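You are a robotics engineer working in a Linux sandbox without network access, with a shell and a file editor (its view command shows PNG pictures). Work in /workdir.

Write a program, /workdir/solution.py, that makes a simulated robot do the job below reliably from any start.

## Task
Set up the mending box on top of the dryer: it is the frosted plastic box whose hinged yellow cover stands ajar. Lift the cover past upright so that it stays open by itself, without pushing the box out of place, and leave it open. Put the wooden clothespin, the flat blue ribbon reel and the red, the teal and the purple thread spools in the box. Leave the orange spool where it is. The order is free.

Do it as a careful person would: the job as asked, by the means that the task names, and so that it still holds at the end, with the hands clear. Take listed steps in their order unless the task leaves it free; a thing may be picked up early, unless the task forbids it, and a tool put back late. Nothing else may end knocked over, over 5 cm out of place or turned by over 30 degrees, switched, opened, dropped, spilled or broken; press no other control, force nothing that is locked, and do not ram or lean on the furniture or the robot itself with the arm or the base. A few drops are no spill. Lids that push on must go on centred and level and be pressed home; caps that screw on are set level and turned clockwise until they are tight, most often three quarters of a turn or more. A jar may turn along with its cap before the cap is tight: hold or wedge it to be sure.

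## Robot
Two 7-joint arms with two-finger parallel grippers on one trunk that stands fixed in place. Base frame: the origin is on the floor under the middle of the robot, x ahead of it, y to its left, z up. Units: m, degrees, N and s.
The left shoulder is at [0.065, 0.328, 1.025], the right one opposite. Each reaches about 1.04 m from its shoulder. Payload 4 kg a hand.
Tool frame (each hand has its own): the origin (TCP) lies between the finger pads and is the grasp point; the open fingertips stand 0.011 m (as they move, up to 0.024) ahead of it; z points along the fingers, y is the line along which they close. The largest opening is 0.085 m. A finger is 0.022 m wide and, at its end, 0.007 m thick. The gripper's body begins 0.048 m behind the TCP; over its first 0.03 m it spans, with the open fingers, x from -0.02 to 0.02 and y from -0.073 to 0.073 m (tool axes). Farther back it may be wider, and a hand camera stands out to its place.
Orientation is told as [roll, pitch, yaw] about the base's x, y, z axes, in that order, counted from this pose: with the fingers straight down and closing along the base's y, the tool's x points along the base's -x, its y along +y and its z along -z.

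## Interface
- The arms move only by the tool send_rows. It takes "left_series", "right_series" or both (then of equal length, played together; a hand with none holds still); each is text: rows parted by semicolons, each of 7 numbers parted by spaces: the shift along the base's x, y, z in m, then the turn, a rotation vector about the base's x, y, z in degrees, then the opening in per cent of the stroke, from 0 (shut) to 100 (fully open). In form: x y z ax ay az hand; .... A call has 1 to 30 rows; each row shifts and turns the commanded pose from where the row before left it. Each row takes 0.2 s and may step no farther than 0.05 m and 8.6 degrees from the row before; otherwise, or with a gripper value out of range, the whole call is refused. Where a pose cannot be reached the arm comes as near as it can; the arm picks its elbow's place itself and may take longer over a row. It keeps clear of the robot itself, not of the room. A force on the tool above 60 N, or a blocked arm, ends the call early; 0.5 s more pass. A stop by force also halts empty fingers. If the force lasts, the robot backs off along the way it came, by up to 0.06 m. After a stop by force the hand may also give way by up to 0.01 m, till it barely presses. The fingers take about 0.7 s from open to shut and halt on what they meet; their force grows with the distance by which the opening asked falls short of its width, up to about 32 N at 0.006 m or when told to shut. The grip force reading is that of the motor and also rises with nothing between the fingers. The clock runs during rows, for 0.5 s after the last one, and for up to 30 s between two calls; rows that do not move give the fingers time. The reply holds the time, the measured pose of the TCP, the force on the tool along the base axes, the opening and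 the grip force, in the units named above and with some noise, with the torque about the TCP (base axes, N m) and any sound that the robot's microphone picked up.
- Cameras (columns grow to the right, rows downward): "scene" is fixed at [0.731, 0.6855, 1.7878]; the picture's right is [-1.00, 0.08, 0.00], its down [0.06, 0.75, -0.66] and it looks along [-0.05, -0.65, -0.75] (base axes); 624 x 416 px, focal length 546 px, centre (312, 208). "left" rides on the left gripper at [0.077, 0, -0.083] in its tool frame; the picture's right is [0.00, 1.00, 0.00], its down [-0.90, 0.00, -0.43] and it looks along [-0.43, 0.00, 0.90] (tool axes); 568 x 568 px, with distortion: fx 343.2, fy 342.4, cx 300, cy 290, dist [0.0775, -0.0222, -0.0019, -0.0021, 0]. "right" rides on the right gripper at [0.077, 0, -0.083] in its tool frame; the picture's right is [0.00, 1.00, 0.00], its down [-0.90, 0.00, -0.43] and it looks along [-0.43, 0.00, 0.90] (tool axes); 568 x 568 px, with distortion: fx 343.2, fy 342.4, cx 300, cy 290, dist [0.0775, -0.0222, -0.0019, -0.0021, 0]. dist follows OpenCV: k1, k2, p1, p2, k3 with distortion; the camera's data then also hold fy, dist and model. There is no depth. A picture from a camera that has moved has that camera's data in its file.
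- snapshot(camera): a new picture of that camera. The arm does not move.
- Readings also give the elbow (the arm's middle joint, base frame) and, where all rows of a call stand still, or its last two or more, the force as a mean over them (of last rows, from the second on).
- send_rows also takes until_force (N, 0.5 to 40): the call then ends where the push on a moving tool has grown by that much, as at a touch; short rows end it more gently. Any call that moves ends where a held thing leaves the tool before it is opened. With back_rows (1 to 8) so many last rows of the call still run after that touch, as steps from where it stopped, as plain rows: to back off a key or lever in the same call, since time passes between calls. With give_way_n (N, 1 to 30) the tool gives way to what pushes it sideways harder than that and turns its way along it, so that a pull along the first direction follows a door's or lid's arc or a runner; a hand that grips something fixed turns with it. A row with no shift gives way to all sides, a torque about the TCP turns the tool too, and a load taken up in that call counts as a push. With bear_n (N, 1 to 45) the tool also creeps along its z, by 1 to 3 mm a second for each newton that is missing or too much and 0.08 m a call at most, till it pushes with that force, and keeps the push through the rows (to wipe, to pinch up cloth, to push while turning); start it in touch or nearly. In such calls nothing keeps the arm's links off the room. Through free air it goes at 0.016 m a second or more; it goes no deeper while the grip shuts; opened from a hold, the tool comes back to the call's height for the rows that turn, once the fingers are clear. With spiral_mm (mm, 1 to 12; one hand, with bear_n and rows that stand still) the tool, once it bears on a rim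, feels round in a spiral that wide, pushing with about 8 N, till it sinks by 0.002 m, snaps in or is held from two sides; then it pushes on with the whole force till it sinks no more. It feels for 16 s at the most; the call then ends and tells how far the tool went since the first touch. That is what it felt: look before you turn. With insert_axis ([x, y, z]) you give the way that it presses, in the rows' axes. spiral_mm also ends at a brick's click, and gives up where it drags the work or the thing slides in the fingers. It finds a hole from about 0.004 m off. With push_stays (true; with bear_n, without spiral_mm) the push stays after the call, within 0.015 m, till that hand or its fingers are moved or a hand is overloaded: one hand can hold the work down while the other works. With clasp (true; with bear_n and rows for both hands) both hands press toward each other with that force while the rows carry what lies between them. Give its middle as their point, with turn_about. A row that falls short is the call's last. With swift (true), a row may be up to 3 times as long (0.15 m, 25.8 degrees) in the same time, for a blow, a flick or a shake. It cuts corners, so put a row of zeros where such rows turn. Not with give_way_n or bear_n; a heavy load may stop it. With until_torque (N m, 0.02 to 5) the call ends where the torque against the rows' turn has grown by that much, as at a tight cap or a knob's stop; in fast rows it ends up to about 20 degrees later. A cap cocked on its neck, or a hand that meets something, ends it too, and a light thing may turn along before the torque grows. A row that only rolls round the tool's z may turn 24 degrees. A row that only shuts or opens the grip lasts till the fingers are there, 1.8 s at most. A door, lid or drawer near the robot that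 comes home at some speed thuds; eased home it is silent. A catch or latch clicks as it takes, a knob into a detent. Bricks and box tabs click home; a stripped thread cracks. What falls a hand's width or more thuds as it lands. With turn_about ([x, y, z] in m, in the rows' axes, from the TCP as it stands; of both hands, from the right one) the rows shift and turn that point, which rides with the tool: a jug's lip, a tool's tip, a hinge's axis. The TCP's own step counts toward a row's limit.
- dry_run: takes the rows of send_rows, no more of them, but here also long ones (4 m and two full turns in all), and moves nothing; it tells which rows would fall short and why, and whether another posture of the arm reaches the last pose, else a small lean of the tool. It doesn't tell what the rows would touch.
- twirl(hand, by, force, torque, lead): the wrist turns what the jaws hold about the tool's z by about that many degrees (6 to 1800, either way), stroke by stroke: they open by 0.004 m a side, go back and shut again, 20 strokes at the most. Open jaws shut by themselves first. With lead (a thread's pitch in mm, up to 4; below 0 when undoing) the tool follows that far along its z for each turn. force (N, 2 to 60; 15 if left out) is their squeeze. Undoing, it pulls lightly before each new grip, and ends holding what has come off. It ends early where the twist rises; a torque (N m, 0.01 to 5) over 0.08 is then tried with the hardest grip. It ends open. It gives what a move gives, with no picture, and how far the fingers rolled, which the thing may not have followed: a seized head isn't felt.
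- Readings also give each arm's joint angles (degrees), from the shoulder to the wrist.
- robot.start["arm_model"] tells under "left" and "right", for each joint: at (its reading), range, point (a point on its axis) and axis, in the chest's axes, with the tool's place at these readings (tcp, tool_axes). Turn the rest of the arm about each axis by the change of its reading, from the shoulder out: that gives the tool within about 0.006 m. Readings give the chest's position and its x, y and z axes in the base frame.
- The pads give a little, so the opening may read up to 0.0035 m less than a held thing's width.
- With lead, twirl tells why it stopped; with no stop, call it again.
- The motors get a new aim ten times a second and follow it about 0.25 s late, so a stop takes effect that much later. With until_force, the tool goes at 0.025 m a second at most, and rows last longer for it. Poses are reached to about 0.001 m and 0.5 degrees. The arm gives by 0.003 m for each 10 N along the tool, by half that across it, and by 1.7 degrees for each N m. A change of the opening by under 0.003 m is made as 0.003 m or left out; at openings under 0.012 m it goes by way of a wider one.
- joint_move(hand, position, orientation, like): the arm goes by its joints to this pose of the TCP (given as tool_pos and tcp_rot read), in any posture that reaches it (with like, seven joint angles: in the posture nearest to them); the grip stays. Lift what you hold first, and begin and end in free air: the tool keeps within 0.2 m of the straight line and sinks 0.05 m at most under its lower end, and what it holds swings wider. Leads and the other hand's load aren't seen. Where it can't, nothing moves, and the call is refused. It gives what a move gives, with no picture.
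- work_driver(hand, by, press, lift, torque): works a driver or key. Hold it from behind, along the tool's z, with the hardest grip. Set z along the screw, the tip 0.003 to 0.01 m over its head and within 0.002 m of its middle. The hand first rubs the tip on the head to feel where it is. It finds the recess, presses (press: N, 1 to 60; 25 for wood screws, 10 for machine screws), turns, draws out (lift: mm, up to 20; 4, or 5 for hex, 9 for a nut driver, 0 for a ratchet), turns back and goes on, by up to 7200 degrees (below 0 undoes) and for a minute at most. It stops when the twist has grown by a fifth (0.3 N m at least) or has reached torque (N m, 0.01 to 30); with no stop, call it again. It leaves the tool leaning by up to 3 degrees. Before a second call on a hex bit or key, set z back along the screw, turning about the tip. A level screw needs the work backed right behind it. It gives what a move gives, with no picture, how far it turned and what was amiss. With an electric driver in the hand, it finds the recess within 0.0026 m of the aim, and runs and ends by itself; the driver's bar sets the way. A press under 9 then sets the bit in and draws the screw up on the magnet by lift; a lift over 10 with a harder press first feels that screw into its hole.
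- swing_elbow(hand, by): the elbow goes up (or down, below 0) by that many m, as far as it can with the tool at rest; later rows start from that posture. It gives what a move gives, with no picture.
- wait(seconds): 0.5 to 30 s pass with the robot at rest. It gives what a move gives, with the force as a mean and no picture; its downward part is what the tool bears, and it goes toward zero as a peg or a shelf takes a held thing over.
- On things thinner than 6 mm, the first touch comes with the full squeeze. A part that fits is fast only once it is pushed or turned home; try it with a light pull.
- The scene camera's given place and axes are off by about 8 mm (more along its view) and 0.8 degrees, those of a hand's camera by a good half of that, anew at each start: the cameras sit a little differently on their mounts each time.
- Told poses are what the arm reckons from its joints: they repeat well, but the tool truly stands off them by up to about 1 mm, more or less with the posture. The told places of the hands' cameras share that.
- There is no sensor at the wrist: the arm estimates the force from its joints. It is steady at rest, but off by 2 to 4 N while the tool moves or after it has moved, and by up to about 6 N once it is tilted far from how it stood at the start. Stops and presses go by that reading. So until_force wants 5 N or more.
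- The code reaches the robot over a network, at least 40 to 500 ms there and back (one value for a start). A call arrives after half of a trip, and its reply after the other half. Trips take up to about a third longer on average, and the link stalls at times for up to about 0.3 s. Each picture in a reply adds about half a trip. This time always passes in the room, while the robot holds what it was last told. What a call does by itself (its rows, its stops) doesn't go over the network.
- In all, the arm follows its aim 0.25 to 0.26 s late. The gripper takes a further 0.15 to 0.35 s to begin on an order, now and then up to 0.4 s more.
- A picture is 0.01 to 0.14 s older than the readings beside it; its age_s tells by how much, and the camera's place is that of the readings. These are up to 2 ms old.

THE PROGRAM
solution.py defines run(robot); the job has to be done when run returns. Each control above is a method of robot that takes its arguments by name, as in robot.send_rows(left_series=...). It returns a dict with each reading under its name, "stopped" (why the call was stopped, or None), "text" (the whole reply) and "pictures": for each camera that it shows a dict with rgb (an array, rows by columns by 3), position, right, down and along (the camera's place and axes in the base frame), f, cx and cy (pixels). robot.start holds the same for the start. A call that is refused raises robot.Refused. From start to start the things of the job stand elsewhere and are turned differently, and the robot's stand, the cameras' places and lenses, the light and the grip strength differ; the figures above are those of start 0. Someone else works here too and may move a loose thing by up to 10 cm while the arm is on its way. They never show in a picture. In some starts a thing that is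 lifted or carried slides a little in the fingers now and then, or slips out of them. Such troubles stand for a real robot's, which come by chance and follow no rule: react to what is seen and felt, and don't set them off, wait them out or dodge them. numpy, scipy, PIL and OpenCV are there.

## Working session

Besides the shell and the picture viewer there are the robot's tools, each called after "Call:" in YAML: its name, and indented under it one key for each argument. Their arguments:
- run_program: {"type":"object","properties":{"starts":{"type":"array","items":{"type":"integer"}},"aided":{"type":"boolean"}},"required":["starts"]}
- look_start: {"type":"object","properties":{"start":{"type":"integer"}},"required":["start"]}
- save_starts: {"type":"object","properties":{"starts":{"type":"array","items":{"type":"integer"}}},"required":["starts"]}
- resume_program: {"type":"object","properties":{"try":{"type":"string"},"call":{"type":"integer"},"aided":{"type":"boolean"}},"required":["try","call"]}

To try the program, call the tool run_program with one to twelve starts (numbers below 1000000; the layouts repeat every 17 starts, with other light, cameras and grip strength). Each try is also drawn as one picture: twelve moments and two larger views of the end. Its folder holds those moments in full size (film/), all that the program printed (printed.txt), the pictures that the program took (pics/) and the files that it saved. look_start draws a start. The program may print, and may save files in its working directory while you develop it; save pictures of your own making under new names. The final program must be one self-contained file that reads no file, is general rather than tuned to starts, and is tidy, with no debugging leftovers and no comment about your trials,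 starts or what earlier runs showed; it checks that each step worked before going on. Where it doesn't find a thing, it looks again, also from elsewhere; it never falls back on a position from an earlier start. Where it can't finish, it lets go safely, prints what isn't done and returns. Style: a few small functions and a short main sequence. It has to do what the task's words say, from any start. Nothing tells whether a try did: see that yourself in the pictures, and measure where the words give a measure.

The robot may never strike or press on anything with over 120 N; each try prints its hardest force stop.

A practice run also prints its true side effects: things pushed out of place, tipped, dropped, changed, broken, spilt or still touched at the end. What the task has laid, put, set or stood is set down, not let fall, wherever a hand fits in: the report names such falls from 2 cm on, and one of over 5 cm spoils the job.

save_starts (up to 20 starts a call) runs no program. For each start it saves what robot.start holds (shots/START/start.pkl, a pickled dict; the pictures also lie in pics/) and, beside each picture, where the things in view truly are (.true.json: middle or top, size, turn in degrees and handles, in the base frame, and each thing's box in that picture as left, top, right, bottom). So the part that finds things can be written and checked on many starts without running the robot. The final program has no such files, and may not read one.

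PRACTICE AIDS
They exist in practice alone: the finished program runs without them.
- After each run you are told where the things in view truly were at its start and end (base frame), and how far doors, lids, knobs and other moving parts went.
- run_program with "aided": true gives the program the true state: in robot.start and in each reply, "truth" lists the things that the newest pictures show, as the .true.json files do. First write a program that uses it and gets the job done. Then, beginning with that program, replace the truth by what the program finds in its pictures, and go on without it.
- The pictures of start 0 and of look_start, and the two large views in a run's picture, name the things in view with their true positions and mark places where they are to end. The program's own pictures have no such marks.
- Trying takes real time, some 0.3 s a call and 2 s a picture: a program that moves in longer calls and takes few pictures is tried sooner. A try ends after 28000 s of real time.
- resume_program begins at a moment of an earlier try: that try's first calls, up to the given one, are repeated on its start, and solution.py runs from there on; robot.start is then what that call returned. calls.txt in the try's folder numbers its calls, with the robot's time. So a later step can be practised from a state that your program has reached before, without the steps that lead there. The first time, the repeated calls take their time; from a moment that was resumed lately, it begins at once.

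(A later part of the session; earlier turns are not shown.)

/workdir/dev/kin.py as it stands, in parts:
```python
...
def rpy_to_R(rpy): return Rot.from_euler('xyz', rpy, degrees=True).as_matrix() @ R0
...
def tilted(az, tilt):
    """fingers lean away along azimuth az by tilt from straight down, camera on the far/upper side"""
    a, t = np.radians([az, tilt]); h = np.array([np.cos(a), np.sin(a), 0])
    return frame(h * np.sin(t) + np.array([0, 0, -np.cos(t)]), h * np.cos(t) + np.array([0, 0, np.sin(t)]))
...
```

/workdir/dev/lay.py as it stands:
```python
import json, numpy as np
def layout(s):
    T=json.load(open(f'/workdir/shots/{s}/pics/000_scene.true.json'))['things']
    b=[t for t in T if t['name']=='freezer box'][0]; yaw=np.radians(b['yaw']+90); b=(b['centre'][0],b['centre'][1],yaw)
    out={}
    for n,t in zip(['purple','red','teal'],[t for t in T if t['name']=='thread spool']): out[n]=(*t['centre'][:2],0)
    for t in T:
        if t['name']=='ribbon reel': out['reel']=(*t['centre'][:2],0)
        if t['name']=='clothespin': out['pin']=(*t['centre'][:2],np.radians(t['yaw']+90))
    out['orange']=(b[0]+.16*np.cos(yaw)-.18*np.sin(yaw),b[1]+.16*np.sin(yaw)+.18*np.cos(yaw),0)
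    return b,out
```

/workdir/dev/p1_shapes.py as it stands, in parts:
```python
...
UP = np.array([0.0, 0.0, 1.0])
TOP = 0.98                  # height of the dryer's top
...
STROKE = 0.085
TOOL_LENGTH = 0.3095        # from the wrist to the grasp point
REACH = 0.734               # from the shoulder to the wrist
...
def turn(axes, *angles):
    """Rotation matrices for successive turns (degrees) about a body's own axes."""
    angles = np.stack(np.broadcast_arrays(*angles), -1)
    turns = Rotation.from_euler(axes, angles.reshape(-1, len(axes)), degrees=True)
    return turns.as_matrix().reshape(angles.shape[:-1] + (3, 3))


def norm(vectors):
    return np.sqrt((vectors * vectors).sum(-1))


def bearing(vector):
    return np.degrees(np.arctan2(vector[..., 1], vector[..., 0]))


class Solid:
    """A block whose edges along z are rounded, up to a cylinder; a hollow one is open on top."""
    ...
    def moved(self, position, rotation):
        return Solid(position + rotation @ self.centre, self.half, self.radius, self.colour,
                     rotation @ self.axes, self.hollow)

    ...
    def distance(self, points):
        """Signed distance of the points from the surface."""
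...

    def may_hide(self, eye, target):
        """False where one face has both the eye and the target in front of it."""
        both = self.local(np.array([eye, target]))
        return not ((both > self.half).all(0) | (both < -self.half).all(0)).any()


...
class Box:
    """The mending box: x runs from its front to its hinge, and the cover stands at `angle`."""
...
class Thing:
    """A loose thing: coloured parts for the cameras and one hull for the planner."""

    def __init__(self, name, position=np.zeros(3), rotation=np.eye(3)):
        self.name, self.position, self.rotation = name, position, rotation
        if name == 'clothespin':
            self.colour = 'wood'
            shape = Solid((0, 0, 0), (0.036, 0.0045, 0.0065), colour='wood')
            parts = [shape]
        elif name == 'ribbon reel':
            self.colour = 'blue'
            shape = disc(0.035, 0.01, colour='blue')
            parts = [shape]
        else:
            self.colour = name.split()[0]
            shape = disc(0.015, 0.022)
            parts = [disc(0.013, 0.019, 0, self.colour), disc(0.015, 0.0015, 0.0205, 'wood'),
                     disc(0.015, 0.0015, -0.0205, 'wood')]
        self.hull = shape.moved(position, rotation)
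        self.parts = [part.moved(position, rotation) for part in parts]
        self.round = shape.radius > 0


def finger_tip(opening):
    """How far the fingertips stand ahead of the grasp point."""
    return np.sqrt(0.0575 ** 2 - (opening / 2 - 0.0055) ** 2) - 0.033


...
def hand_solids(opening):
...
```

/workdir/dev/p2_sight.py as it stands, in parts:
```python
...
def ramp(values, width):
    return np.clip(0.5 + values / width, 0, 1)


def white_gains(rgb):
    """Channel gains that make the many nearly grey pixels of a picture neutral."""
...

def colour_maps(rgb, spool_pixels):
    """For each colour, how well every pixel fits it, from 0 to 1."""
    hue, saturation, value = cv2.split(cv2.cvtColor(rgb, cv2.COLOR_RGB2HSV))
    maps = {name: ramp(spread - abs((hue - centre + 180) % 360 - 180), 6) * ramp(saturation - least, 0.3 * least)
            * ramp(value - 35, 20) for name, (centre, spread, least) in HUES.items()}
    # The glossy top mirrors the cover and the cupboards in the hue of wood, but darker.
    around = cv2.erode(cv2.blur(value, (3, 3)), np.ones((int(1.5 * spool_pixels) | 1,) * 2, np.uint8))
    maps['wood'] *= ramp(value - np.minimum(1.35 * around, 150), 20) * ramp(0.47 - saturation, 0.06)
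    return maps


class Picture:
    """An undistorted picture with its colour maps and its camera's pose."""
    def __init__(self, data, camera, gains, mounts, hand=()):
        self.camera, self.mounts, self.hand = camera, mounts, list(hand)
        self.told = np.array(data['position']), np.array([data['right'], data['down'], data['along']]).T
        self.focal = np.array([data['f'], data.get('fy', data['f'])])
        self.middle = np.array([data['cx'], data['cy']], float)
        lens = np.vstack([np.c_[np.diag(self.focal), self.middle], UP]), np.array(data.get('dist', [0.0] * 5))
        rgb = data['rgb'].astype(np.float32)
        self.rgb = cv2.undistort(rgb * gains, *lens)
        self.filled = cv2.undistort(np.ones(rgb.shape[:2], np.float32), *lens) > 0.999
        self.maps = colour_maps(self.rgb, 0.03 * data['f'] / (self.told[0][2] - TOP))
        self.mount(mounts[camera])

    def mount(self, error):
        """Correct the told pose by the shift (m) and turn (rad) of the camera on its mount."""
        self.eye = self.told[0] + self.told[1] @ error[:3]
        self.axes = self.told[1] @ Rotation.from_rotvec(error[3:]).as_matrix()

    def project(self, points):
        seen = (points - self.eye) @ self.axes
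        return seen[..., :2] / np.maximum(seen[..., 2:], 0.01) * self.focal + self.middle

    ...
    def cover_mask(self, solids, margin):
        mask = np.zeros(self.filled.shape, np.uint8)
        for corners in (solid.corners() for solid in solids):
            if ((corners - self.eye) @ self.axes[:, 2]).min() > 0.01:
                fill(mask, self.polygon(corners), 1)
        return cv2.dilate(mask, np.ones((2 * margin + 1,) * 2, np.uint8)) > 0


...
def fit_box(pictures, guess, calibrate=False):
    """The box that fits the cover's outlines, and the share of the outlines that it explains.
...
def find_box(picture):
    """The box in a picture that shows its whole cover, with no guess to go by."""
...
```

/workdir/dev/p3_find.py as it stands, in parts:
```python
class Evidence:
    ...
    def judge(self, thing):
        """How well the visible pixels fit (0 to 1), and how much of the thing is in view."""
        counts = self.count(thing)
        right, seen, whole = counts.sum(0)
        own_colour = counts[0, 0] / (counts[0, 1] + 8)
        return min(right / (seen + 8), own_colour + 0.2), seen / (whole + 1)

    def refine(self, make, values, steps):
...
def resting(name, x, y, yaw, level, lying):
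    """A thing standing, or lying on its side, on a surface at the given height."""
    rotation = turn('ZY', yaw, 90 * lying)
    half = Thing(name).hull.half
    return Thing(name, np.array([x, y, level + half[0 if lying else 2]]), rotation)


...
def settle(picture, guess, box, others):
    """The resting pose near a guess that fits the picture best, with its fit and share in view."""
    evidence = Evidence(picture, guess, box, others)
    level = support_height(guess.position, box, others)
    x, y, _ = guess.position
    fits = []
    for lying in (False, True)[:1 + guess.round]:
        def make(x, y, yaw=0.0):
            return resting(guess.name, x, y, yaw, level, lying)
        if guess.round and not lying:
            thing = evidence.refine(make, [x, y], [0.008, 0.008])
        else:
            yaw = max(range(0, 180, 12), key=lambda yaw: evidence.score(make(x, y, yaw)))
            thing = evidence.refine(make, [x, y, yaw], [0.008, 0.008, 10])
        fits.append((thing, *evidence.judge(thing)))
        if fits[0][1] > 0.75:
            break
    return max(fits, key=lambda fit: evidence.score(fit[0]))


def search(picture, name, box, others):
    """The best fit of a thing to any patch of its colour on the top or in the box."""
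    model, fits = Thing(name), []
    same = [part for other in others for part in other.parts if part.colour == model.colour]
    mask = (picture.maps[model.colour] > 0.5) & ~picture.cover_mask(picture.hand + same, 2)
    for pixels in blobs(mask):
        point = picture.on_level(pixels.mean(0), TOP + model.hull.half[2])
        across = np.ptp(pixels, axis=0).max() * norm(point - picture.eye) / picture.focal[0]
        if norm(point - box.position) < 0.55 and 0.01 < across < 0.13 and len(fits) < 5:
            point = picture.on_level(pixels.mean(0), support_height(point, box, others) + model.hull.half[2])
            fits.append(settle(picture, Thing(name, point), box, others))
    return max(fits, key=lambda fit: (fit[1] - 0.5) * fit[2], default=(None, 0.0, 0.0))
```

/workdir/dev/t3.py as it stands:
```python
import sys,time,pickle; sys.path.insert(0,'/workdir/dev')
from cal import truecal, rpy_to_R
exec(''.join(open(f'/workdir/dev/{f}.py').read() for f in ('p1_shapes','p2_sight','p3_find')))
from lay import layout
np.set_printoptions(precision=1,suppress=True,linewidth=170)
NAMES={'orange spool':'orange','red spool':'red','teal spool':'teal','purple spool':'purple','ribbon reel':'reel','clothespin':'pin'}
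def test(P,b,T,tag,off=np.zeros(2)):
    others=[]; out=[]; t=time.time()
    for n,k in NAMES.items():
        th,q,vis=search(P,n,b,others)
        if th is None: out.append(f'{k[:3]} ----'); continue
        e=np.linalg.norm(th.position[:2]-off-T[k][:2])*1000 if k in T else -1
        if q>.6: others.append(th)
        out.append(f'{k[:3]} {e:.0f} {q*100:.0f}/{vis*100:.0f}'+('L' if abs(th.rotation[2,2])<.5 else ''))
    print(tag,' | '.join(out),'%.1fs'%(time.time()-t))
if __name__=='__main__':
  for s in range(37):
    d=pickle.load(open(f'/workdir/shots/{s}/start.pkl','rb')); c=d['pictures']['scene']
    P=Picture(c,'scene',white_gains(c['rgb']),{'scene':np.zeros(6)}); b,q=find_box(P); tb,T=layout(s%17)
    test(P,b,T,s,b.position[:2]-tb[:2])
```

View /workdir/dev/m0.png

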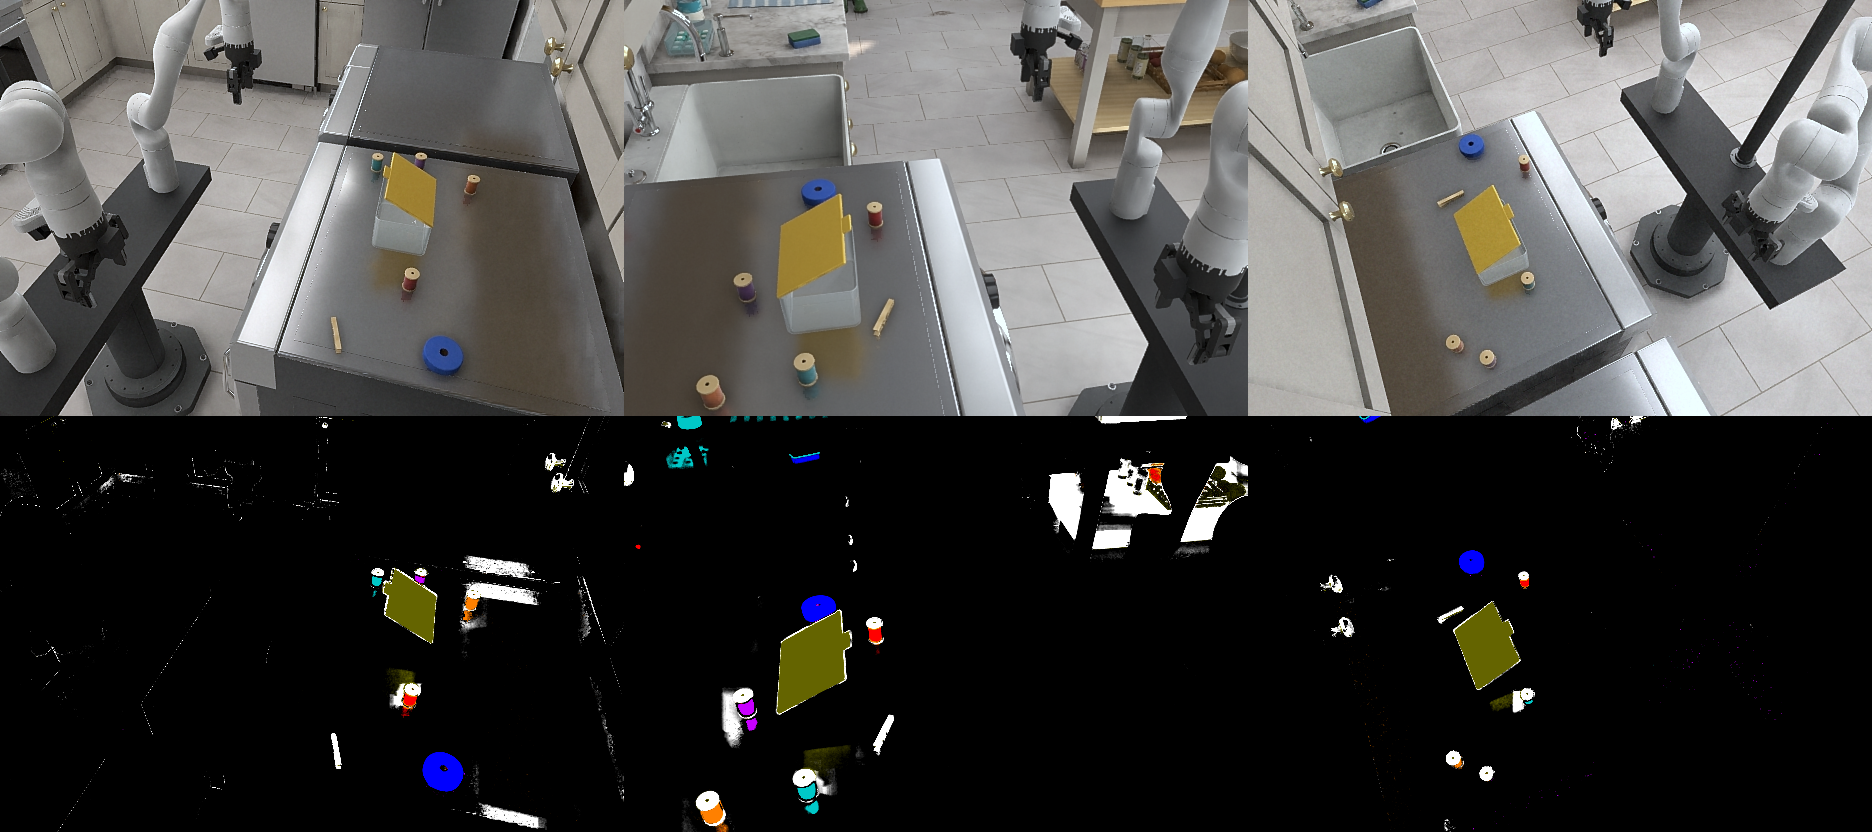

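```bash
cd /workdir; cat > dev/t5.py <<'E'
exec(open('/workdir/dev/t3.py').read().split("if __name__")[0])
def stats(P,tb,T):
    h,s_,v=cv2.split(cv2.cvtColor(P.rgb,cv2.COLOR_RGB2HSV))
    cand=(abs(h-38)<12)&(s_>.16)&(s_<.47)
    lid=(P.maps['yellow']>.5); lv=np.percentile(v[lid],75)
    out=[]
    for n,k in NAMES.items():
        if k in('reel',) or k not in T: continue
        p=P.project(np.array([*T[k][:2],1.024 if k!='pin' else .99])); x,y=p.astype(int); r=int(.012*P.focal[0]/norm(P.eye-[*T[k][:2],1]))+6
        if x<r or y<r: continue
        w=np.s_[y-r:y+r,x-r:x+r]; vv=v[w][cand[w]]
        if len(vv)>20: out.append(np.percentile(vv,85))
    big=cv2.morphologyEx(((abs(h-38)<12)&(s_>.16)&(s_<.44)).astype('uint8'),cv2.MORPH_OPEN,np.ones((17,17) if P.camera=='scene' else (45,45)))>0
    return 'lid %.0f wood %.0f-%.0f brown %.0f med %.0f'%(lv,min(out,default=0),max(out,default=0),np.percentile(v[big],50) if big.any() else 0,np.median(v))
for s in range(0,37,2):
    d=pickle.load(open(f'/workdir/shots/{s}/start.pkl','rb')); c=d['pictures']['scene']
    P=Picture(c,'scene',white_gains(c['rgb']),{'scene':np.zeros(6)}); print(s,stats(P,*layout(s%17)),end=' | ' if s%6<4 else '\n')
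print()
for s in (0,3,4,5):
    sh=pickle.load(open(f'/workdir/runs/005_start{s}/shots.pkl','rb')); d=pickle.load(open(f'/workdir/shots/{s}/start.pkl','rb'))['pictures']
    print(s,' | '.join(stats(Picture(x['pictures']['left'],'left',white_gains(d['left']['rgb']),{'left':np.zeros(6)}),*layout(s)) for x in sh[:3]+sh[4:5]+sh[6:]))
E
python3 dev/t5.py
```

```text
0 lid 164 wood 183-210 brown 111 med 116 | 2 lid 156 wood 174-193 brown 75 med 119 | 4 lid 155 wood 78-180 brown 97 med 132
6 lid 171 wood 188-205 brown 109 med 140 | 8 lid 160 wood 177-204 brown 79 med 104 | 10 lid 169 wood 184-219 brown 134 med 147
12 lid 192 wood 209-237 brown 93 med 158 | 14 lid 161 wood 178-207 brown 82 med 121 | 16 lid 130 wood 149-160 brown 86 med 111
18 lid 146 wood 161-172 brown 0 med 123 | 20 lid 156 wood 169-199 brown 79 med 120 | 22 lid 160 wood 170-204 brown 79 med 128
24 lid 179 wood 173-223 brown 105 med 134 | 26 lid 160 wood 171-200 brown 75 med 127 | 28 lid 137 wood 152-178 brown 65 med 89
30 lid 188 wood 209-227 brown 93 med 143 | 32 lid 165 wood 157-195 brown 105 med 127 | 34 lid 156 wood 171-207 brown 98 med 113
36 lid 136 wood 131-176 brown 63 med 93 | 
0 lid 162 wood 178-214 brown 82 med 104 | lid 178 wood 202-205 brown 93 med 115 | lid 205 wood 211-221 brown 101 med 132 | lid 208 wood 178-178 brown 89 med 116 | lid 249 wood 197-235 brown 96 med 127 | lid 249 wood 42-214 brown 93 med 122
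3 lid 142 wood 167-191 brown 75 med 95 | lid 164 wood 188-216 brown 85 med 108 | lid 166 wood 184-207 brown 85 med 110 | lid 194 wood 179-179 brown 86 med 114 | lid 221 wood 35-206 brown 81 med 109 | lid 211 wood 167-198 brown 76 med 102
4 lid 169 wood 190-226 brown 90 med 114 | lid 170 wood 198-236 brown 87 med 114 | lid 199 wood 216-221 brown 94 med 132 | lid 237 wood 195-206 brown 98 med 138 | lid 252 wood 84-213 brown 89 med 125 | lid 243 wood 183-205 brown 82 med 120
5 lid 186 wood 205-238 brown 98 med 121 | lid 186 wood 212-237 brown 101 med 123 | lid 192 wood 205-230 brown 99 med 126 | lid 222 wood 174-203 brown 98 med 127 | lid 247 wood 198-240 brown 100 med 129 | lid 246 wood 43-230 brown 99 med 127
```

```bash
cd /workdir; python3 - <<'E'
s=open('dev/p2_sight.py').read()
s=s.replace("def colour_maps(rgb, spool_pixels):","def colour_maps(rgb):")
s=s.replace("""    around = cv2.erode(cv2.blur(value, (3, 3)), np.ones((int(1.5 * spool_pixels) | 1,) * 2, np.uint8))
    maps['wood'] *= ramp(value - np.minimum(1.35 * around, 150), 20) * ramp(0.47 - saturation, 0.06)
""","""    maps['wood'] *= ramp(value - min(1.05 * np.median(value), 140), 20) * ramp(0.48 - saturation, 0.06)
""")
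s=s.replace("colour_maps(self.rgb, 0.03 * data['f'] / (self.told[0][2] - TOP))","colour_maps(self.rgb)")
open('dev/p2_sight.py','w').write(s)
s=open('dev/p3_find.py').read()
s=s.replace("""        return min(right / (seen + 8), own_colour + 0.2), seen / (whole + 1)
""","""        near, far = (self.picture.cover_mask([thing.hull], margin) for margin in (2, 6))
        around = self.picture.maps[thing.colour][far & ~near & self.clear]
        spill = max(0.0, around.sum() / (around.size + 1) - 0.25)
        return min(right / (seen + 8), own_colour + 0.2) - spill, seen / (whole + 1)
""")
open('dev/p3_find.py','w').write(s)
E
python3 dev/t3.py | awk -F'|' '{print substr($1,1,3) $6}' | paste - - - -
cat > dev/t6.py <<'E'
exec(open('/workdir/dev/t3.py').read().split("if __name__")[0])
for s in (0,3,4,5):
    sh=pickle.load(open(f'/workdir/runs/005_start{s}/shots.pkl','rb')); tb,T=layout(s); tv=np.array([tb[0],tb[1],np.degrees(tb[2]),28.8])
    d=pickle.load(open(f'/workdir/shots/{s}/start.pkl','rb'))['pictures']
    mounts={'scene':np.zeros(6),'left':np.zeros(6)}; g=white_gains(d['left']['rgb'])
    S=Picture(d['scene'],'scene',white_gains(d['scene']['rgb']),mounts); b,q=find_box(S); P=[]
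    for x in sh:
        r=x['reading']; hs=[h.moved(np.array(r['left_tool_pos']),rpy_to_R(r['left_tcp_rot'])) for h in hand_solids(r['left_opening'])]
        P.append(Picture(x['pictures']['left'],'left',g,mounts,hs))
    b,q=fit_box(P[:3],b); b,q=fit_box(P[:3]+[S],b,True)
    test(S,b,T,f'{s} S')
    for i in (0,1,2,6,7):
        P[i].mount(mounts['left'])
        if i>5: b,q=fit_box([P[i]],Box(*b.values[:3],118)); print('   box',(b.values-tv)*[1000,1000,1,1],round(q,2))
        test(P[i],b,T,f'{s} {i}')
E
python3 dev/t6.py
```

```text
0 o pin 6 66/100 0.3s	1 o pin 115 0/0 0.4s	2 o pin 4 75/99 0.3s	3 o pin 236 0/0 0.2s
4 o pin 8 65/100 0.3s	5 o pin 2 84/100 0.4s	6 o pin 3 68/100 0.2s	7 o pin 162 0/0 0.2s
8 o pin 5 83/100 0.2s	9 o pin 4 78/100 0.3s	10  pin -1 73/53 0.3s	11  pin 0 56/99 0.3s
12  pin 7 67/100 0.3s	13  pin 3 80/100 0.2s	14  pin -1 54/23 0.3s	15  pin 3 52/100 0.3s
16  pin 5 51/74 0.3s	17  pin 2 73/100 0.3s	18  pin 2 69/99 0.3s	19  pin 6 67/99 0.3s
20  pin 7 50/100 0.3s	21  pin 5 76/100 0.4s	22  pin 2 82/100 0.3s	23  pin 3 55/100 0.3s
24  pin 6 50/100 0.4s	25  pin 5 75/100 0.3s	26  pin 2 76/100 0.4s	27  pin -1 86/55 0.3s
28  pin 3 76/99 0.3s	29  pin 1 56/100 0.3s	30  pin 5 81/100 0.3s	31  pin -1 0/0 0.3s
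32  pin 6 58/100 0.4s	33  pin 4 47/99 0.2s	34  pin 5 82/100 0.4s	35  pin 2 85/78 0.3s
36  pin 3 63/99 0.3s			
0 S ora 3 82/100 | red 2 71/100 | tea 2 70/100 | pur 3 71/100 | ree 6 92/100 | pin 6 68/100 0.3s
0 0 ora 1 90/100 | red 1 80/100 | tea ---- | pur ---- | ree 2 92/13 | pin 2 78/100 0.2s
0 1 ora 3 90/100 | red ---- | tea ---- | pur 3 82/100 | ree 2 96/40 | pin 305 53/100 0.2s
0 2 ora 1 88/100 | red 3 82/54 | tea ---- | pur ---- | ree 3 88/43 | pin 28 74/15 0.3s
   box [ 2.5  1.8 -0.3 90.6] 0.96
0 6 ora 2 87/100 | red 0 80/100 | tea ---- | pur ---- | ree 1 89/5 | pin 6 79/55 0.2s
   box [ 2.2  1.1 -0.1 90.7] 1.0
0 7 ora 2 88/100 | red ---- | tea ---- | pur 2 86/84 | ree 2 99/29 | pin 417 0/0 0.1s
3 S ora 4 66/100 | red 4 52/100 | tea 3 53/100 | pur 1 54/100 | ree 6 92/100 | pin 138 55/55 0.2s
3 0 ora 3 89/100 | red 3 64/93 | tea ---- | pur 3 55/15 | ree 4 91/100 | pin 3 97/100 0.3s
3 1 ora 4 89/100 | red ---- | tea ---- | pur 3 83/100 | ree ---- | pin 2 88/100 0.2s
3 2 ora 6 87/100 | red 2 63/100 | tea 2 80/100 | pur 2 90/44 | ree 4 92/100 | pin 1 68/63 0.2s
   box [ 5.7  0.4 -0.3 89.8] 1.0
3 6 ora 3 86/100 | red 21 20/18L | tea 17 0/0 | pur 3 76/36 | ree 3 91/100 | pin 7 66/100 0.2s
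   box [ 5.2  1.3 -0.6 90. ] 1.0
3 7 ora 4 86/100 | red ---- | tea 3 49/100 | pur 2 80/100 | ree ---- | pin 18 62/100 0.2s
4 S ora 4 76/100 | red 2 66/100 | tea 3 67/100 | pur 2 70/100 | ree 5 94/100 | pin 3 66/100 0.3s
4 0 ora 3 89/100 | red 2 79/100 | tea 2 83/30 | pur 432 2/100L | ree 3 94/100 | pin 5 93/24 0.3s
4 1 ora 4 89/100 | red 40 0/0 | tea ---- | pur 1 77/94 | ree 15 89/2 | pin 382 0/0 0.2s
4 2 ora 3 84/100 | red 6 68/21L | tea ---- | pur 453 0/0 | ree 6 96/51 | pin 370 90/36 0.3s
   box [ 1.2 -0.4  0.4 91.3] 1.0
4 6 ora 3 85/100 | red 3 78/100 | tea 3 78/38 | pur 429 2/100L | ree 3 94/99 | pin ---- 0.3s
   box [ 0.7 -0.2  0.3 91.5] 1.0
4 7 ora 3 85/100 | red 2 74/37 | tea 2 83/79 | pur 472 0/0 | ree 4 93/77 | pin ---- 0.2s
5 S ora 3 82/100 | red 2 67/100 | tea 2 70/100 | pur 1 70/100 | ree 3 91/97 | pin 3 84/100 0.4s
5 0 ora 0 88/100 | red 1 79/100 | tea 0 78/100 | pur 1 87/51 | ree 1 93/92 | pin 2 81/100 0.4s
5 1 ora 2 88/100 | red 2 84/100 | tea 0 88/67 | pur 1 80/100 | ree 5 97/33 | pin 233 0/0 0.3s
5 2 ora 1 86/100 | red 2 79/100 | tea ---- | pur 1 82/100 | ree 1 94/88 | pin 290 81/37 0.4s
   box [ 2.6 -2.3  0.1 90.4] 0.88
5 6 ora 1 85/100 | red 1 80/95 | tea 2 78/100 | pur 1 86/46 | ree 1 94/85 | pin 19 30/100 0.3s
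   box [ 1.3 -2.6  0.5 91.5] 0.85
5 7 ora 1 85/100 | red 1 80/100 | tea 1 77/100 | pur 1 77/100 | ree 1 94/74 | pin ---- 0.3s
```

```bash
cd /workdir
python3 - <<'E'
import re
s=open('dev/p1_shapes.py').read()
s=s.replace("""            shape = Solid((0, 0, 0), (0.036, 0.0045, 0.0065), colour='wood')""","""            shape = Solid((0, 0, 0), (0.0065, 0.0045, 0.036), colour='wood')""")
s=s.replace('''    """A loose thing: coloured parts for the cameras and one hull for the planner."""''','''    """A loose thing with its axis along z: coloured parts for the cameras, one hull for the planner."""''')
s=s.replace("""        self.round = shape.radius > 0
""","""        self.round, self.width = shape.radius > 0, 2 * shape.half[1]
        self.lying = abs(rotation[2, 2]) < 0.7

    def moved(self, position, rotation):
        return Thing(self.name, position + rotation @ self.position, rotation @ self.rotation)
""")
s=s.replace('''    def may_hide(self''','''    def balls(self, radius, spacing):
        """Balls (x, y, z, radius) that line the surface from within."""
        radius = min(radius, self.half.min())
        lines = [np.linspace(-h, h, int(np.ceil(2 * h / spacing - 0.01)) + 1) for h in self.half - radius]
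        grid = np.stack(np.meshgrid(*lines), -1).reshape(-1, 3)
        grid = grid[(abs(grid) > self.half - radius - 1e-6).any(1)]
        if self.radius:
            grid[:, :2] *= np.minimum(1, (self.radius - radius) / (norm(grid[:, :2]) + 1e-9))[:, None]
        return np.c_[self.centre + grid @ self.axes.T, np.full(len(grid), radius)]

    def may_hide(self''')
open('dev/p1_shapes.py','w').write(s)
s=open('dev/p3_find.py').read()
s=s.replace("for lying in (False, True)[:1 + guess.round]:","for lying in (False, True) if guess.round else (True,):")
s=s.replace("if guess.round and not lying:","if not lying:")
s=s.replace("""    model, fits = Thing(name), []
""","""    model, fits = Thing(name), []
    height = model.hull.half[2 if model.round else 0]
""").replace("TOP + model.hull.half[2])","TOP + height)").replace("others) + model.hull.half[2])","others) + height)")
open('dev/p3_find.py','w').write(s)
E
cat > dev/p4_plan.py <<'E'


# ---------------------------------------------------------------- planning

def tool_rotation(azimuth, tilt, lean=0.0):
    """Fingers tilted from straight down towards the azimuth, camera on top, leaning sideways."""
    return turn('ZXY', azimuth, lean, 180 - np.asarray(tilt)) @ np.diag([1.0, 1.0, 1.0])


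def apply(rotations, vectors):
    return (rotations @ vectors[..., None])[..., 0]


def wrist_reach(shoulder, positions, rotations):
    return norm(positions - TOOL_LENGTH * rotations[..., 2] - shoulder)


def within_reach(shoulder, positions, rotations):
    """The rotations, each leant just as far as the arm needs to reach its position."""
    way = positions - shoulder
    far = norm(way)
    allowed = np.arccos(np.clip((far ** 2 + TOOL_LENGTH ** 2 - REACH ** 2) / (2 * far * TOOL_LENGTH), -1, 1))
    axis = np.cross(rotations[..., 2], way)
    excess = np.maximum(np.arctan2(norm(axis), (rotations[..., 2] * way).sum(-1)) - allowed, 0)
    return Rotation.from_rotvec(axis * (excess / (norm(axis) + 1e-9))[..., None]).as_matrix() @ rotations


@lru_cache(None)
def hand_balls(opening):
    fingers, body = hand_solids(opening)[:12], hand_solids(opening)[12:]
    balls = [solid.balls(0.0025, 0.006) for solid in fingers[0::6]]
    balls += [solid.balls(0.006, 0.009) for k, solid in enumerate(fingers) if k % 6]
    balls += [solid.balls(0.047 if solid.radius else 0.007, 0.018) for solid in body]
    return np.vstack(balls)


def clearance(balls, positions, rotations, solids):
    """For each tool pose, the least distance (up to 0.03) from balls on the tool to the solids."""
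    points = (balls[:, :3] @ rotations.swapaxes(-1, -2) + positions[:, None]).reshape(-1, 3)
    radii, squares = np.tile(balls[:, 3], len(positions)), (points * points) @ np.ones(3)
    gaps = np.full(len(points), 0.03)
    for solid in solids:
        bound = norm(solid.half) + 0.03 + radii
        near = np.flatnonzero(squares - points @ (2 * solid.centre) < bound * bound - solid.centre @ solid.centre)
        gaps[near] = np.minimum(gaps[near], solid.distance(points[near]) - radii[near])
    return gaps.reshape(len(positions), -1).min(1)


def lowest(balls, rotations):
    """How far the balls reach down from the grasp point."""
    return (balls[:, 3] - rotations[:, 2] @ balls[:, :3].T).max(1)


def short_of(value, wanted, unit):
    return (np.maximum(wanted - value, 0) / unit) ** 2


def crowding(gap):
    """Cost of a clearance: slight above 6 mm, 1 at about 2.5 mm."""
    return short_of(gap, 0.02, 0.04) + short_of(gap, 0.006, 0.004)


def strain(shoulder, positions, rotations):
    reach = wrist_reach(shoulder, positions, rotations)
    return np.maximum(reach - REACH, 0) / 0.0005 + short_of(reach, 0.36, 0.02)


def way_out(shoulder, positions, rotations, slant, length):
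    """Poses along a straight retreat that slants back from the vertical against the fingers' way."""
    back = -rotations[..., 2] * [1, 1, 0]
    direction = UP * np.cos(np.radians(slant))[:, None] + back * (np.sin(np.radians(slant)) / norm(back))[:, None]
    places = [positions + direction * share * length for share in (0, 0.15, 0.35, 0.65, 1)]
    return [(place, within_reach(shoulder, place, rotations)) for place in places]


def way_clearance(balls, way, solids):
    positions, rotations = (np.concatenate(column) for column in zip(*way))
    return clearance(balls, positions, rotations, solids).reshape(len(way), -1).min(0)


class Plan:
    """The cheapest of a family of ways for an arm; `way` leads from the goal out to free air."""

    def __init__(self, evaluate, bounds, near=None):
        low, high = np.array(bounds, float).T
        random = np.random.default_rng(0)
        if near is None:
            crowd = random.uniform(low, high, (600, len(low)))
            crowd = crowd[np.argsort(evaluate(*crowd.T)[0])[:60]]
        else:
            crowd = np.clip(near + random.normal(0, 0.04, (40, len(low))) * (high - low), low, high)
            crowd[0] = np.clip(near, low, high)
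        self.values = differential_evolution(lambda x: evaluate(*x)[0], bounds, init=crowd, maxiter=50, atol=0.005, rng=0,
                                             mutation=(0.4, 0.9), recombination=0.9, strategy='randtobest1bin',
                                             polish=False, vectorized=True, updating='deferred').x
        cost, gap, way = evaluate(*self.values[:, None])
        self.cost, self.gap = cost[0], gap[0]
        self.way = [(position[0], rotation[0]) for position, rotation in way]


def plan_grasp(shoulder, thing, solids, opening, wanted_tilt=None, near=None):
    """A grasp across the thing's axis; with a wanted tilt, one that suits setting it into the box."""
    axis, tip = thing.rotation[:, 2], finger_tip(thing.width)
    axis = axis * (1 if thing.lying else np.sign(axis[2]))
    end = thing.hull.half[2] - 0.002
    span = (-0.7 * end, 0.7 * end) if thing.lying else (0, end)
    spread, closed = hand_balls(opening), hand_balls(thing.width)
    pads = closed[closed[:, 2] > tip - 0.006]

    def evaluate(azimuth, tilt, lean, slant, along, pad_x, pad_z):
        rotations = tool_rotation(azimuth, tilt, lean)
        contact = thing.position + along[:, None] * axis + (0 if thing.round else 0.004) * UP
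        positions = contact - apply(rotations, np.c_[pad_x, 0 * pad_x, tip - pad_z])
        way = way_out(shoulder, positions, rotations, slant, 0.09)
        gap = np.minimum(way_clearance(spread, way, solids), clearance(pads, positions, rotations, solids))
        own_gap = way_clearance(spread, way[:3], [thing.hull])
        height = positions[:, 2] - lowest(np.vstack([spread, pads]), rotations) - TOP
        skew = np.degrees(np.arcsin(abs(rotations[:, :, 1] @ axis)))
        cost = (crowding(gap) + 0.5 * short_of(own_gap, 0.007, 0.005) + short_of(own_gap, 0.002, 0.002)
                + short_of(height, 0.0035, 0.001) + strain(shoulder, positions, rotations)
                + short_of(np.minimum(0.011 - abs(pad_x), pad_z), 0.008, 0.005)
                + (skew / 35) ** 2 + (lean / 45) ** 2 + short_of(tilt, 25, 20) + ((azimuth - ahead) / 200) ** 2
                + 0.3 * ((along - (0 if thing.lying else end)) / 0.025) ** 2 + 0.1 * (pad_z / 0.02) ** 2)
        if wanted_tilt is not None:
            cost += ((tilt - wanted_tilt) / (25 if thing.lying else 12)) ** 2
        return cost, gap, way

    ahead = bearing(thing.position - shoulder)
    return Plan(evaluate, [(ahead - 85, ahead + 85), (10, 86), (-75, 75), (0, 85), span,
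                           (-0.009, 0.009), (0.002, 0.016)], near)


def in_fingers(thing, position, rotation):
    """The thing in the tool frame, once the closing pads have centred it and squared it up."""
    axis = rotation.T @ thing.rotation[:, 2] * [1, 0, 1]
    axis /= norm(axis)
    return Thing(thing.name, rotation.T @ (thing.position - position) * [1, 0, 1],
                 turn('Y', np.degrees(np.arctan2(axis[0], axis[2]))))


def release_opening(thing):
    return min(thing.width + 0.012, STROKE)


def plan_setting(shoulder, held, lying, solids, frame, area, level_at, preference, near=None):
    """A way to set a held thing down within an area of a frame, on the surface given by level_at."""
    hand = np.vstack([hand_balls(release_opening(held)), hand_balls(held.width)[:112]])
    load = held.hull.balls(0.004, 0.008)
    origin, axes = frame

    def evaluate(x, y, azimuth, tilt, lean, slant, fall):
        rotations = tool_rotation(azimuth, tilt, lean)
        spots = origin + np.c_[x, y, 0 * x] @ axes.T
        positions = spots - apply(rotations, held.position)
        level = level_at(spots)
        positions[:, 2] = level + fall + lowest(load, rotations)
        way = way_out(shoulder, positions, rotations, slant, 0.12)
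        raised = [(positions + 0.007 * UP, rotations)] + way[1:]
        gap = np.minimum(way_clearance(hand, way, solids), way_clearance(load, raised, solids))
        height = positions[:, 2] - lowest(hand, rotations) - level
        axis = rotations @ held.rotation[:, 2]
        slope = np.degrees(np.arcsin(np.clip(abs(axis[:, 2]), 0, 1)))
        askew = slope if lying else 90 - slope
        cost = (crowding(gap) + short_of(height, 0.003, 0.001) + strain(shoulder, positions, rotations)
                + fall / 0.03 + (fall / 0.02) ** 2 + (askew / (40 if lying else 16)) ** 2 + (lean / 60) ** 2
                + ((azimuth - ahead) / 200) ** 2 + preference(spots, axis))
        return cost, gap, way

    ahead = bearing(origin - shoulder)
    return Plan(evaluate, [*area, (ahead - 60, ahead + 60), (10, 86), (-60, 60), (0, 50), (0, 0.04)], near)
E
cat > dev/t7.py <<'E'
import sys,time,pickle; sys.path.insert(0,'/workdir/dev')
from kin import tilted
exec(''.join(open(f'/workdir/dev/{f}.py').read() for f in ('p1_shapes','p2_sight','p3_find','p4_plan')))
from lay import layout
np.set_printoptions(precision=1,suppress=True,linewidth=170)
NAMES={'orange spool':'orange','red spool':'red','teal spool':'teal','purple spool':'purple','ribbon reel':'reel','clothespin':'pin'}
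SH={'left':np.array([.06,.33,1.025]),'right':np.array([.06,-.33,1.025])}
def world(s,angle=28.8):
    b,T=layout(s); box=Box(b[0],b[1],np.degrees(b[2]),angle)
    return box,{n:resting(n,T[k][0],T[k][1],np.degrees(T[k][2]),TOP,k=='pin') for n,k in NAMES.items() if k in T}
if __name__=='__main__':
    print(abs(tool_rotation(20,33)-tilted(20,33)).max(),len(hand_balls(.05)),len(hand_solids(.05)[0].balls(.0025,.006)))
    for s,n,side in ((0,'teal spool','left'),(0,'ribbon reel','left'),(0,'clothespin','right'),(4,'teal spool','left'),(6,'purple spool','right'),(7,'clothespin','right'),(14,'teal spool','right'),(9,'purple spool','right'),(9,'purple spool','left')):
        box,T=world(s); th=T[n]
        for extra in (.022,.008):
            t=time.time(); p=plan_grasp(SH[side],th,box.solids+[o.hull for k,o in T.items() if k!=n],min(.085,th.width+extra))
            print(s,n,side,'cost %.2f gap %.1f'%(p.cost,p.gap*1000),p.values*[1,1,1,1,1000,1000,1000],'%.1fs'%(time.time()-t))
E
python3 dev/t7.py
```

```text
1.8793852415718169 467 56
0 teal spool left cost 0.02 gap 30.0 [-16.2  35.4  -0.5  43.   19.7  -0.8   7.8] 0.4s
0 teal spool left cost 0.19 gap 30.0 [-24.8  39.3   0.   40.4  18.    1.4   7.9] 0.3s
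0 ribbon reel left cost 0.02 gap 21.2 [-25.9  24.8  -0.2  33.2   7.5  -0.4   7.9] 0.5s
0 ribbon reel left cost 0.20 gap 18.6 [-18.2  29.3  -0.1  15.    7.3   2.4   7.9] 0.4s
0 clothespin right cost 0.22 gap 30.0 [44.7 25.7  0.2 53.2 -0.6  5.1  5.9] 0.5s
0 clothespin right cost 0.41 gap 30.0 [45.9 26.1  0.  28.6  1.9  5.1  5.9] 0.5s
4 teal spool left cost 2.57 gap 4.6 [-13.4  43.2 -37.2  55.5  19.7   6.    5. ] 0.9s
4 teal spool left cost 3.52 gap 3.3 [-65.1  58.6  19.1  32.9  18.4  -8.9   2.2] 0.9s
6 purple spool right cost 0.04 gap 15.3 [37.2 62.3 -0.3  1.4 20.   3.1  7.8] 0.7s
6 purple spool right cost 0.21 gap 16.7 [36.7 62.   0.1 18.4 19.9  2.3  8. ] 0.7s
7 clothespin right cost 0.57 gap 6.4 [ 7.6 44.   2.2 46.5  3.6  5.5  5.5] 0.4s
7 clothespin right cost 0.92 gap 6.1 [ 1.6 43.4  5.8 30.9  3.   6.1  4.9] 0.4s
14 teal spool right cost 2.62 gap 5.3 [ 66.8  64.8 -37.9  60.5  19.7   4.9   5.9] 0.9s
14 teal spool right cost 3.23 gap 4.6 [34.4 64.4 28.8 22.1 20.   8.5  2.6] 0.9s
9 purple spool right cost 14.98 gap -8.3 [29.3 64.4 32.8 77.  19.8  5.5  5.8] 0.9s
9 purple spool right cost 15.86 gap -8.2 [ 57.3  64.7 -27.8  19.8  19.4   7.9   3.1] 1.3s
9 purple spool left cost 19.62 gap -9.9 [-13.9  61.4  33.9  64.9  19.8  -5.6   2.1] 1.4s
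9 purple spool left cost 24.28 gap -11.5 [-17.4  64.4  33.5  64.5  16.7   7.6   2.1] 1.8s
```

```bash
cd /workdir; sed -i "s|return turn('ZXY', azimuth, lean, 180 - np.asarray(tilt)) @ np.diag(\[1.0, 1.0, 1.0\])|return turn('ZXY', azimuth, lean, -np.asarray(tilt)) * [1, -1, -1]|" dev/p4_plan.py; python3 dev/t7.py
python3 - <<'E'
import pickle,sys,numpy as np; sys.path.insert(0,'/workdir/dev')
from kin import *
np.set_printoptions(precision=2,suppress=True,linewidth=170)
for s in (0,3):
    sh=pickle.load(open(f'/workdir/runs/005_start{s}/shots.pkl','rb'))
    for x in sh[:4]:
        r=x['reading']; c=x['pictures']['left']; R=rpy_to_R(r['left_tcp_rot']); M=np.array([c['right'],c['down'],c['along']]).T
        print(s,R.T@(c['position']-np.array(r['left_tool_pos']))*1000,Rot.from_matrix(R.T@M).as_euler('zyx',degrees=True),c['f'],np.array(r['left_joint angles']))
print(pickle.load(open('/workdir/shots/0/start.pkl','rb'))['arm_model']['left']['range'])
E
```

```text
2.220446049250313e-16 467 56
0 teal spool left cost 0.02 gap 30.0 [-17.1  43.4  -0.4  23.9  19.9  -1.9   8. ] 0.4s
0 teal spool left cost 0.19 gap 30.0 [-20.7  37.5   0.7  23.   19.4  -1.8   8.2] 0.2s
0 ribbon reel left cost 0.02 gap 22.3 [-23.   26.5  -0.   22.7   7.5  -2.5   8.1] 0.4s
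0 ribbon reel left cost 0.19 gap 22.9 [-25.   24.8   0.   17.4   6.8   0.    8.1] 0.5s
0 clothespin right cost 0.22 gap 30.0 [46.1 24.5 -0.1 39.8 -1.1 -5.1  5.9] 0.4s
0 clothespin right cost 0.39 gap 30.0 [46.1 66.6 -0.1 34.6  0.3 -5.1  6. ] 0.6s
4 teal spool left cost 2.56 gap 5.0 [-13.   42.9 -37.7  70.1  19.7  -5.8   5.2] 0.8s
4 teal spool left cost 0.79 gap 4.4 [-60.5  83.   -4.1  57.8  19.9  -4.9   5.9] 0.8s
6 purple spool right cost 0.03 gap 20.5 [41.5 71.3  0.5 34.2 18.5  1.5  7.9] 0.5s
6 purple spool right cost 0.21 gap 20.5 [40.5 68.9 -0.4 16.4 19.9 -2.1  7.7] 0.6s
7 clothespin right cost 0.50 gap 6.5 [ 7.4 64.2  0.6 22.7  1.7 -5.1  5.9] 0.6s
7 clothespin right cost 0.92 gap 6.2 [ 1.7 43.7  6.  41.   2.  -6.1  4.9] 0.6s
14 teal spool right cost 0.26 gap 5.2 [54.7 82.5  1.2 72.1 19.8 -3.9  6.9] 1.3s
14 teal spool right cost 0.38 gap 5.7 [54.7 82.5  1.2 44.6 20.  -3.5  7.2] 1.1s
9 purple spool right cost 12.02 gap -7.5 [ 52.5  74.8 -12.4  62.4  18.7   1.1   7.8] 1.4s
9 purple spool right cost 11.89 gap -7.4 [45.9 72.4  2.7 76.5 17.5 -3.7  7.1] 1.0s
9 purple spool left cost 17.95 gap -9.9 [ 5.4 66.5 -8.5 67.3 19.6  3.5  2.1] 1.4s
9 purple spool left cost 18.35 gap -10.1 [-2.7 66.9  4.4 66.3 19.8  3.1  2.1] 1.4s
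0 [ 76.01  -0.6  -83.66] [ 89.97 -25.33  -0.01] 343.2 [ -8.5  32.4 -17.8  54.7 -22.   53.6  42.2]
0 [ 76.8   -0.55 -82.91] [ 90.16 -25.4    0.06] 343.2 [ 49.3  35.   42.   54.4   3.   53.6 -34.2]
0 [ 76.87  -1.6  -83.04] [ 90.33 -25.47  -0.29] 343.2 [23.9 17.1 10.6 91.3 -6.7  9.8  3.9]
0 [ 76.81  -0.91 -83.31] [ 90.07 -25.41   0.04] 343.2 [ 39.6  30.2  29.9  88.2 -11.3  -6.3  -4.4]
3 [ 76.56   0.15 -82.93] [ 89.99 -25.45  -0.04] 343.2 [ -4.4  34.7 -19.1  50.7 -18.4  54.5  39.8]
3 [ 76.49   0.76 -84.1 ] [ 89.89 -25.37   0.01] 343.2 [ 50.4  37.4  41.1  49.9   1.9  55.4 -33.9]
3 [ 76.65   0.42 -83.19] [ 90.01 -25.52  -0.  ] 343.2 [26.6 19.  10.  88.8 -6.9 10.4  3.6]
3 [ 77.19   0.28 -83.78] [ 89.98 -25.5    0.08] 343.2 [ 47.3  33.6  36.6  84.4 -12.2  -3.   -8.3]
[[-175.0, 175.0], [-126.0, 126.0], [-175.0, 175.0], [2.0, 145.0], [-175.0, 175.0], [-117.0, 117.0], [-175.0, 175.0]]
```

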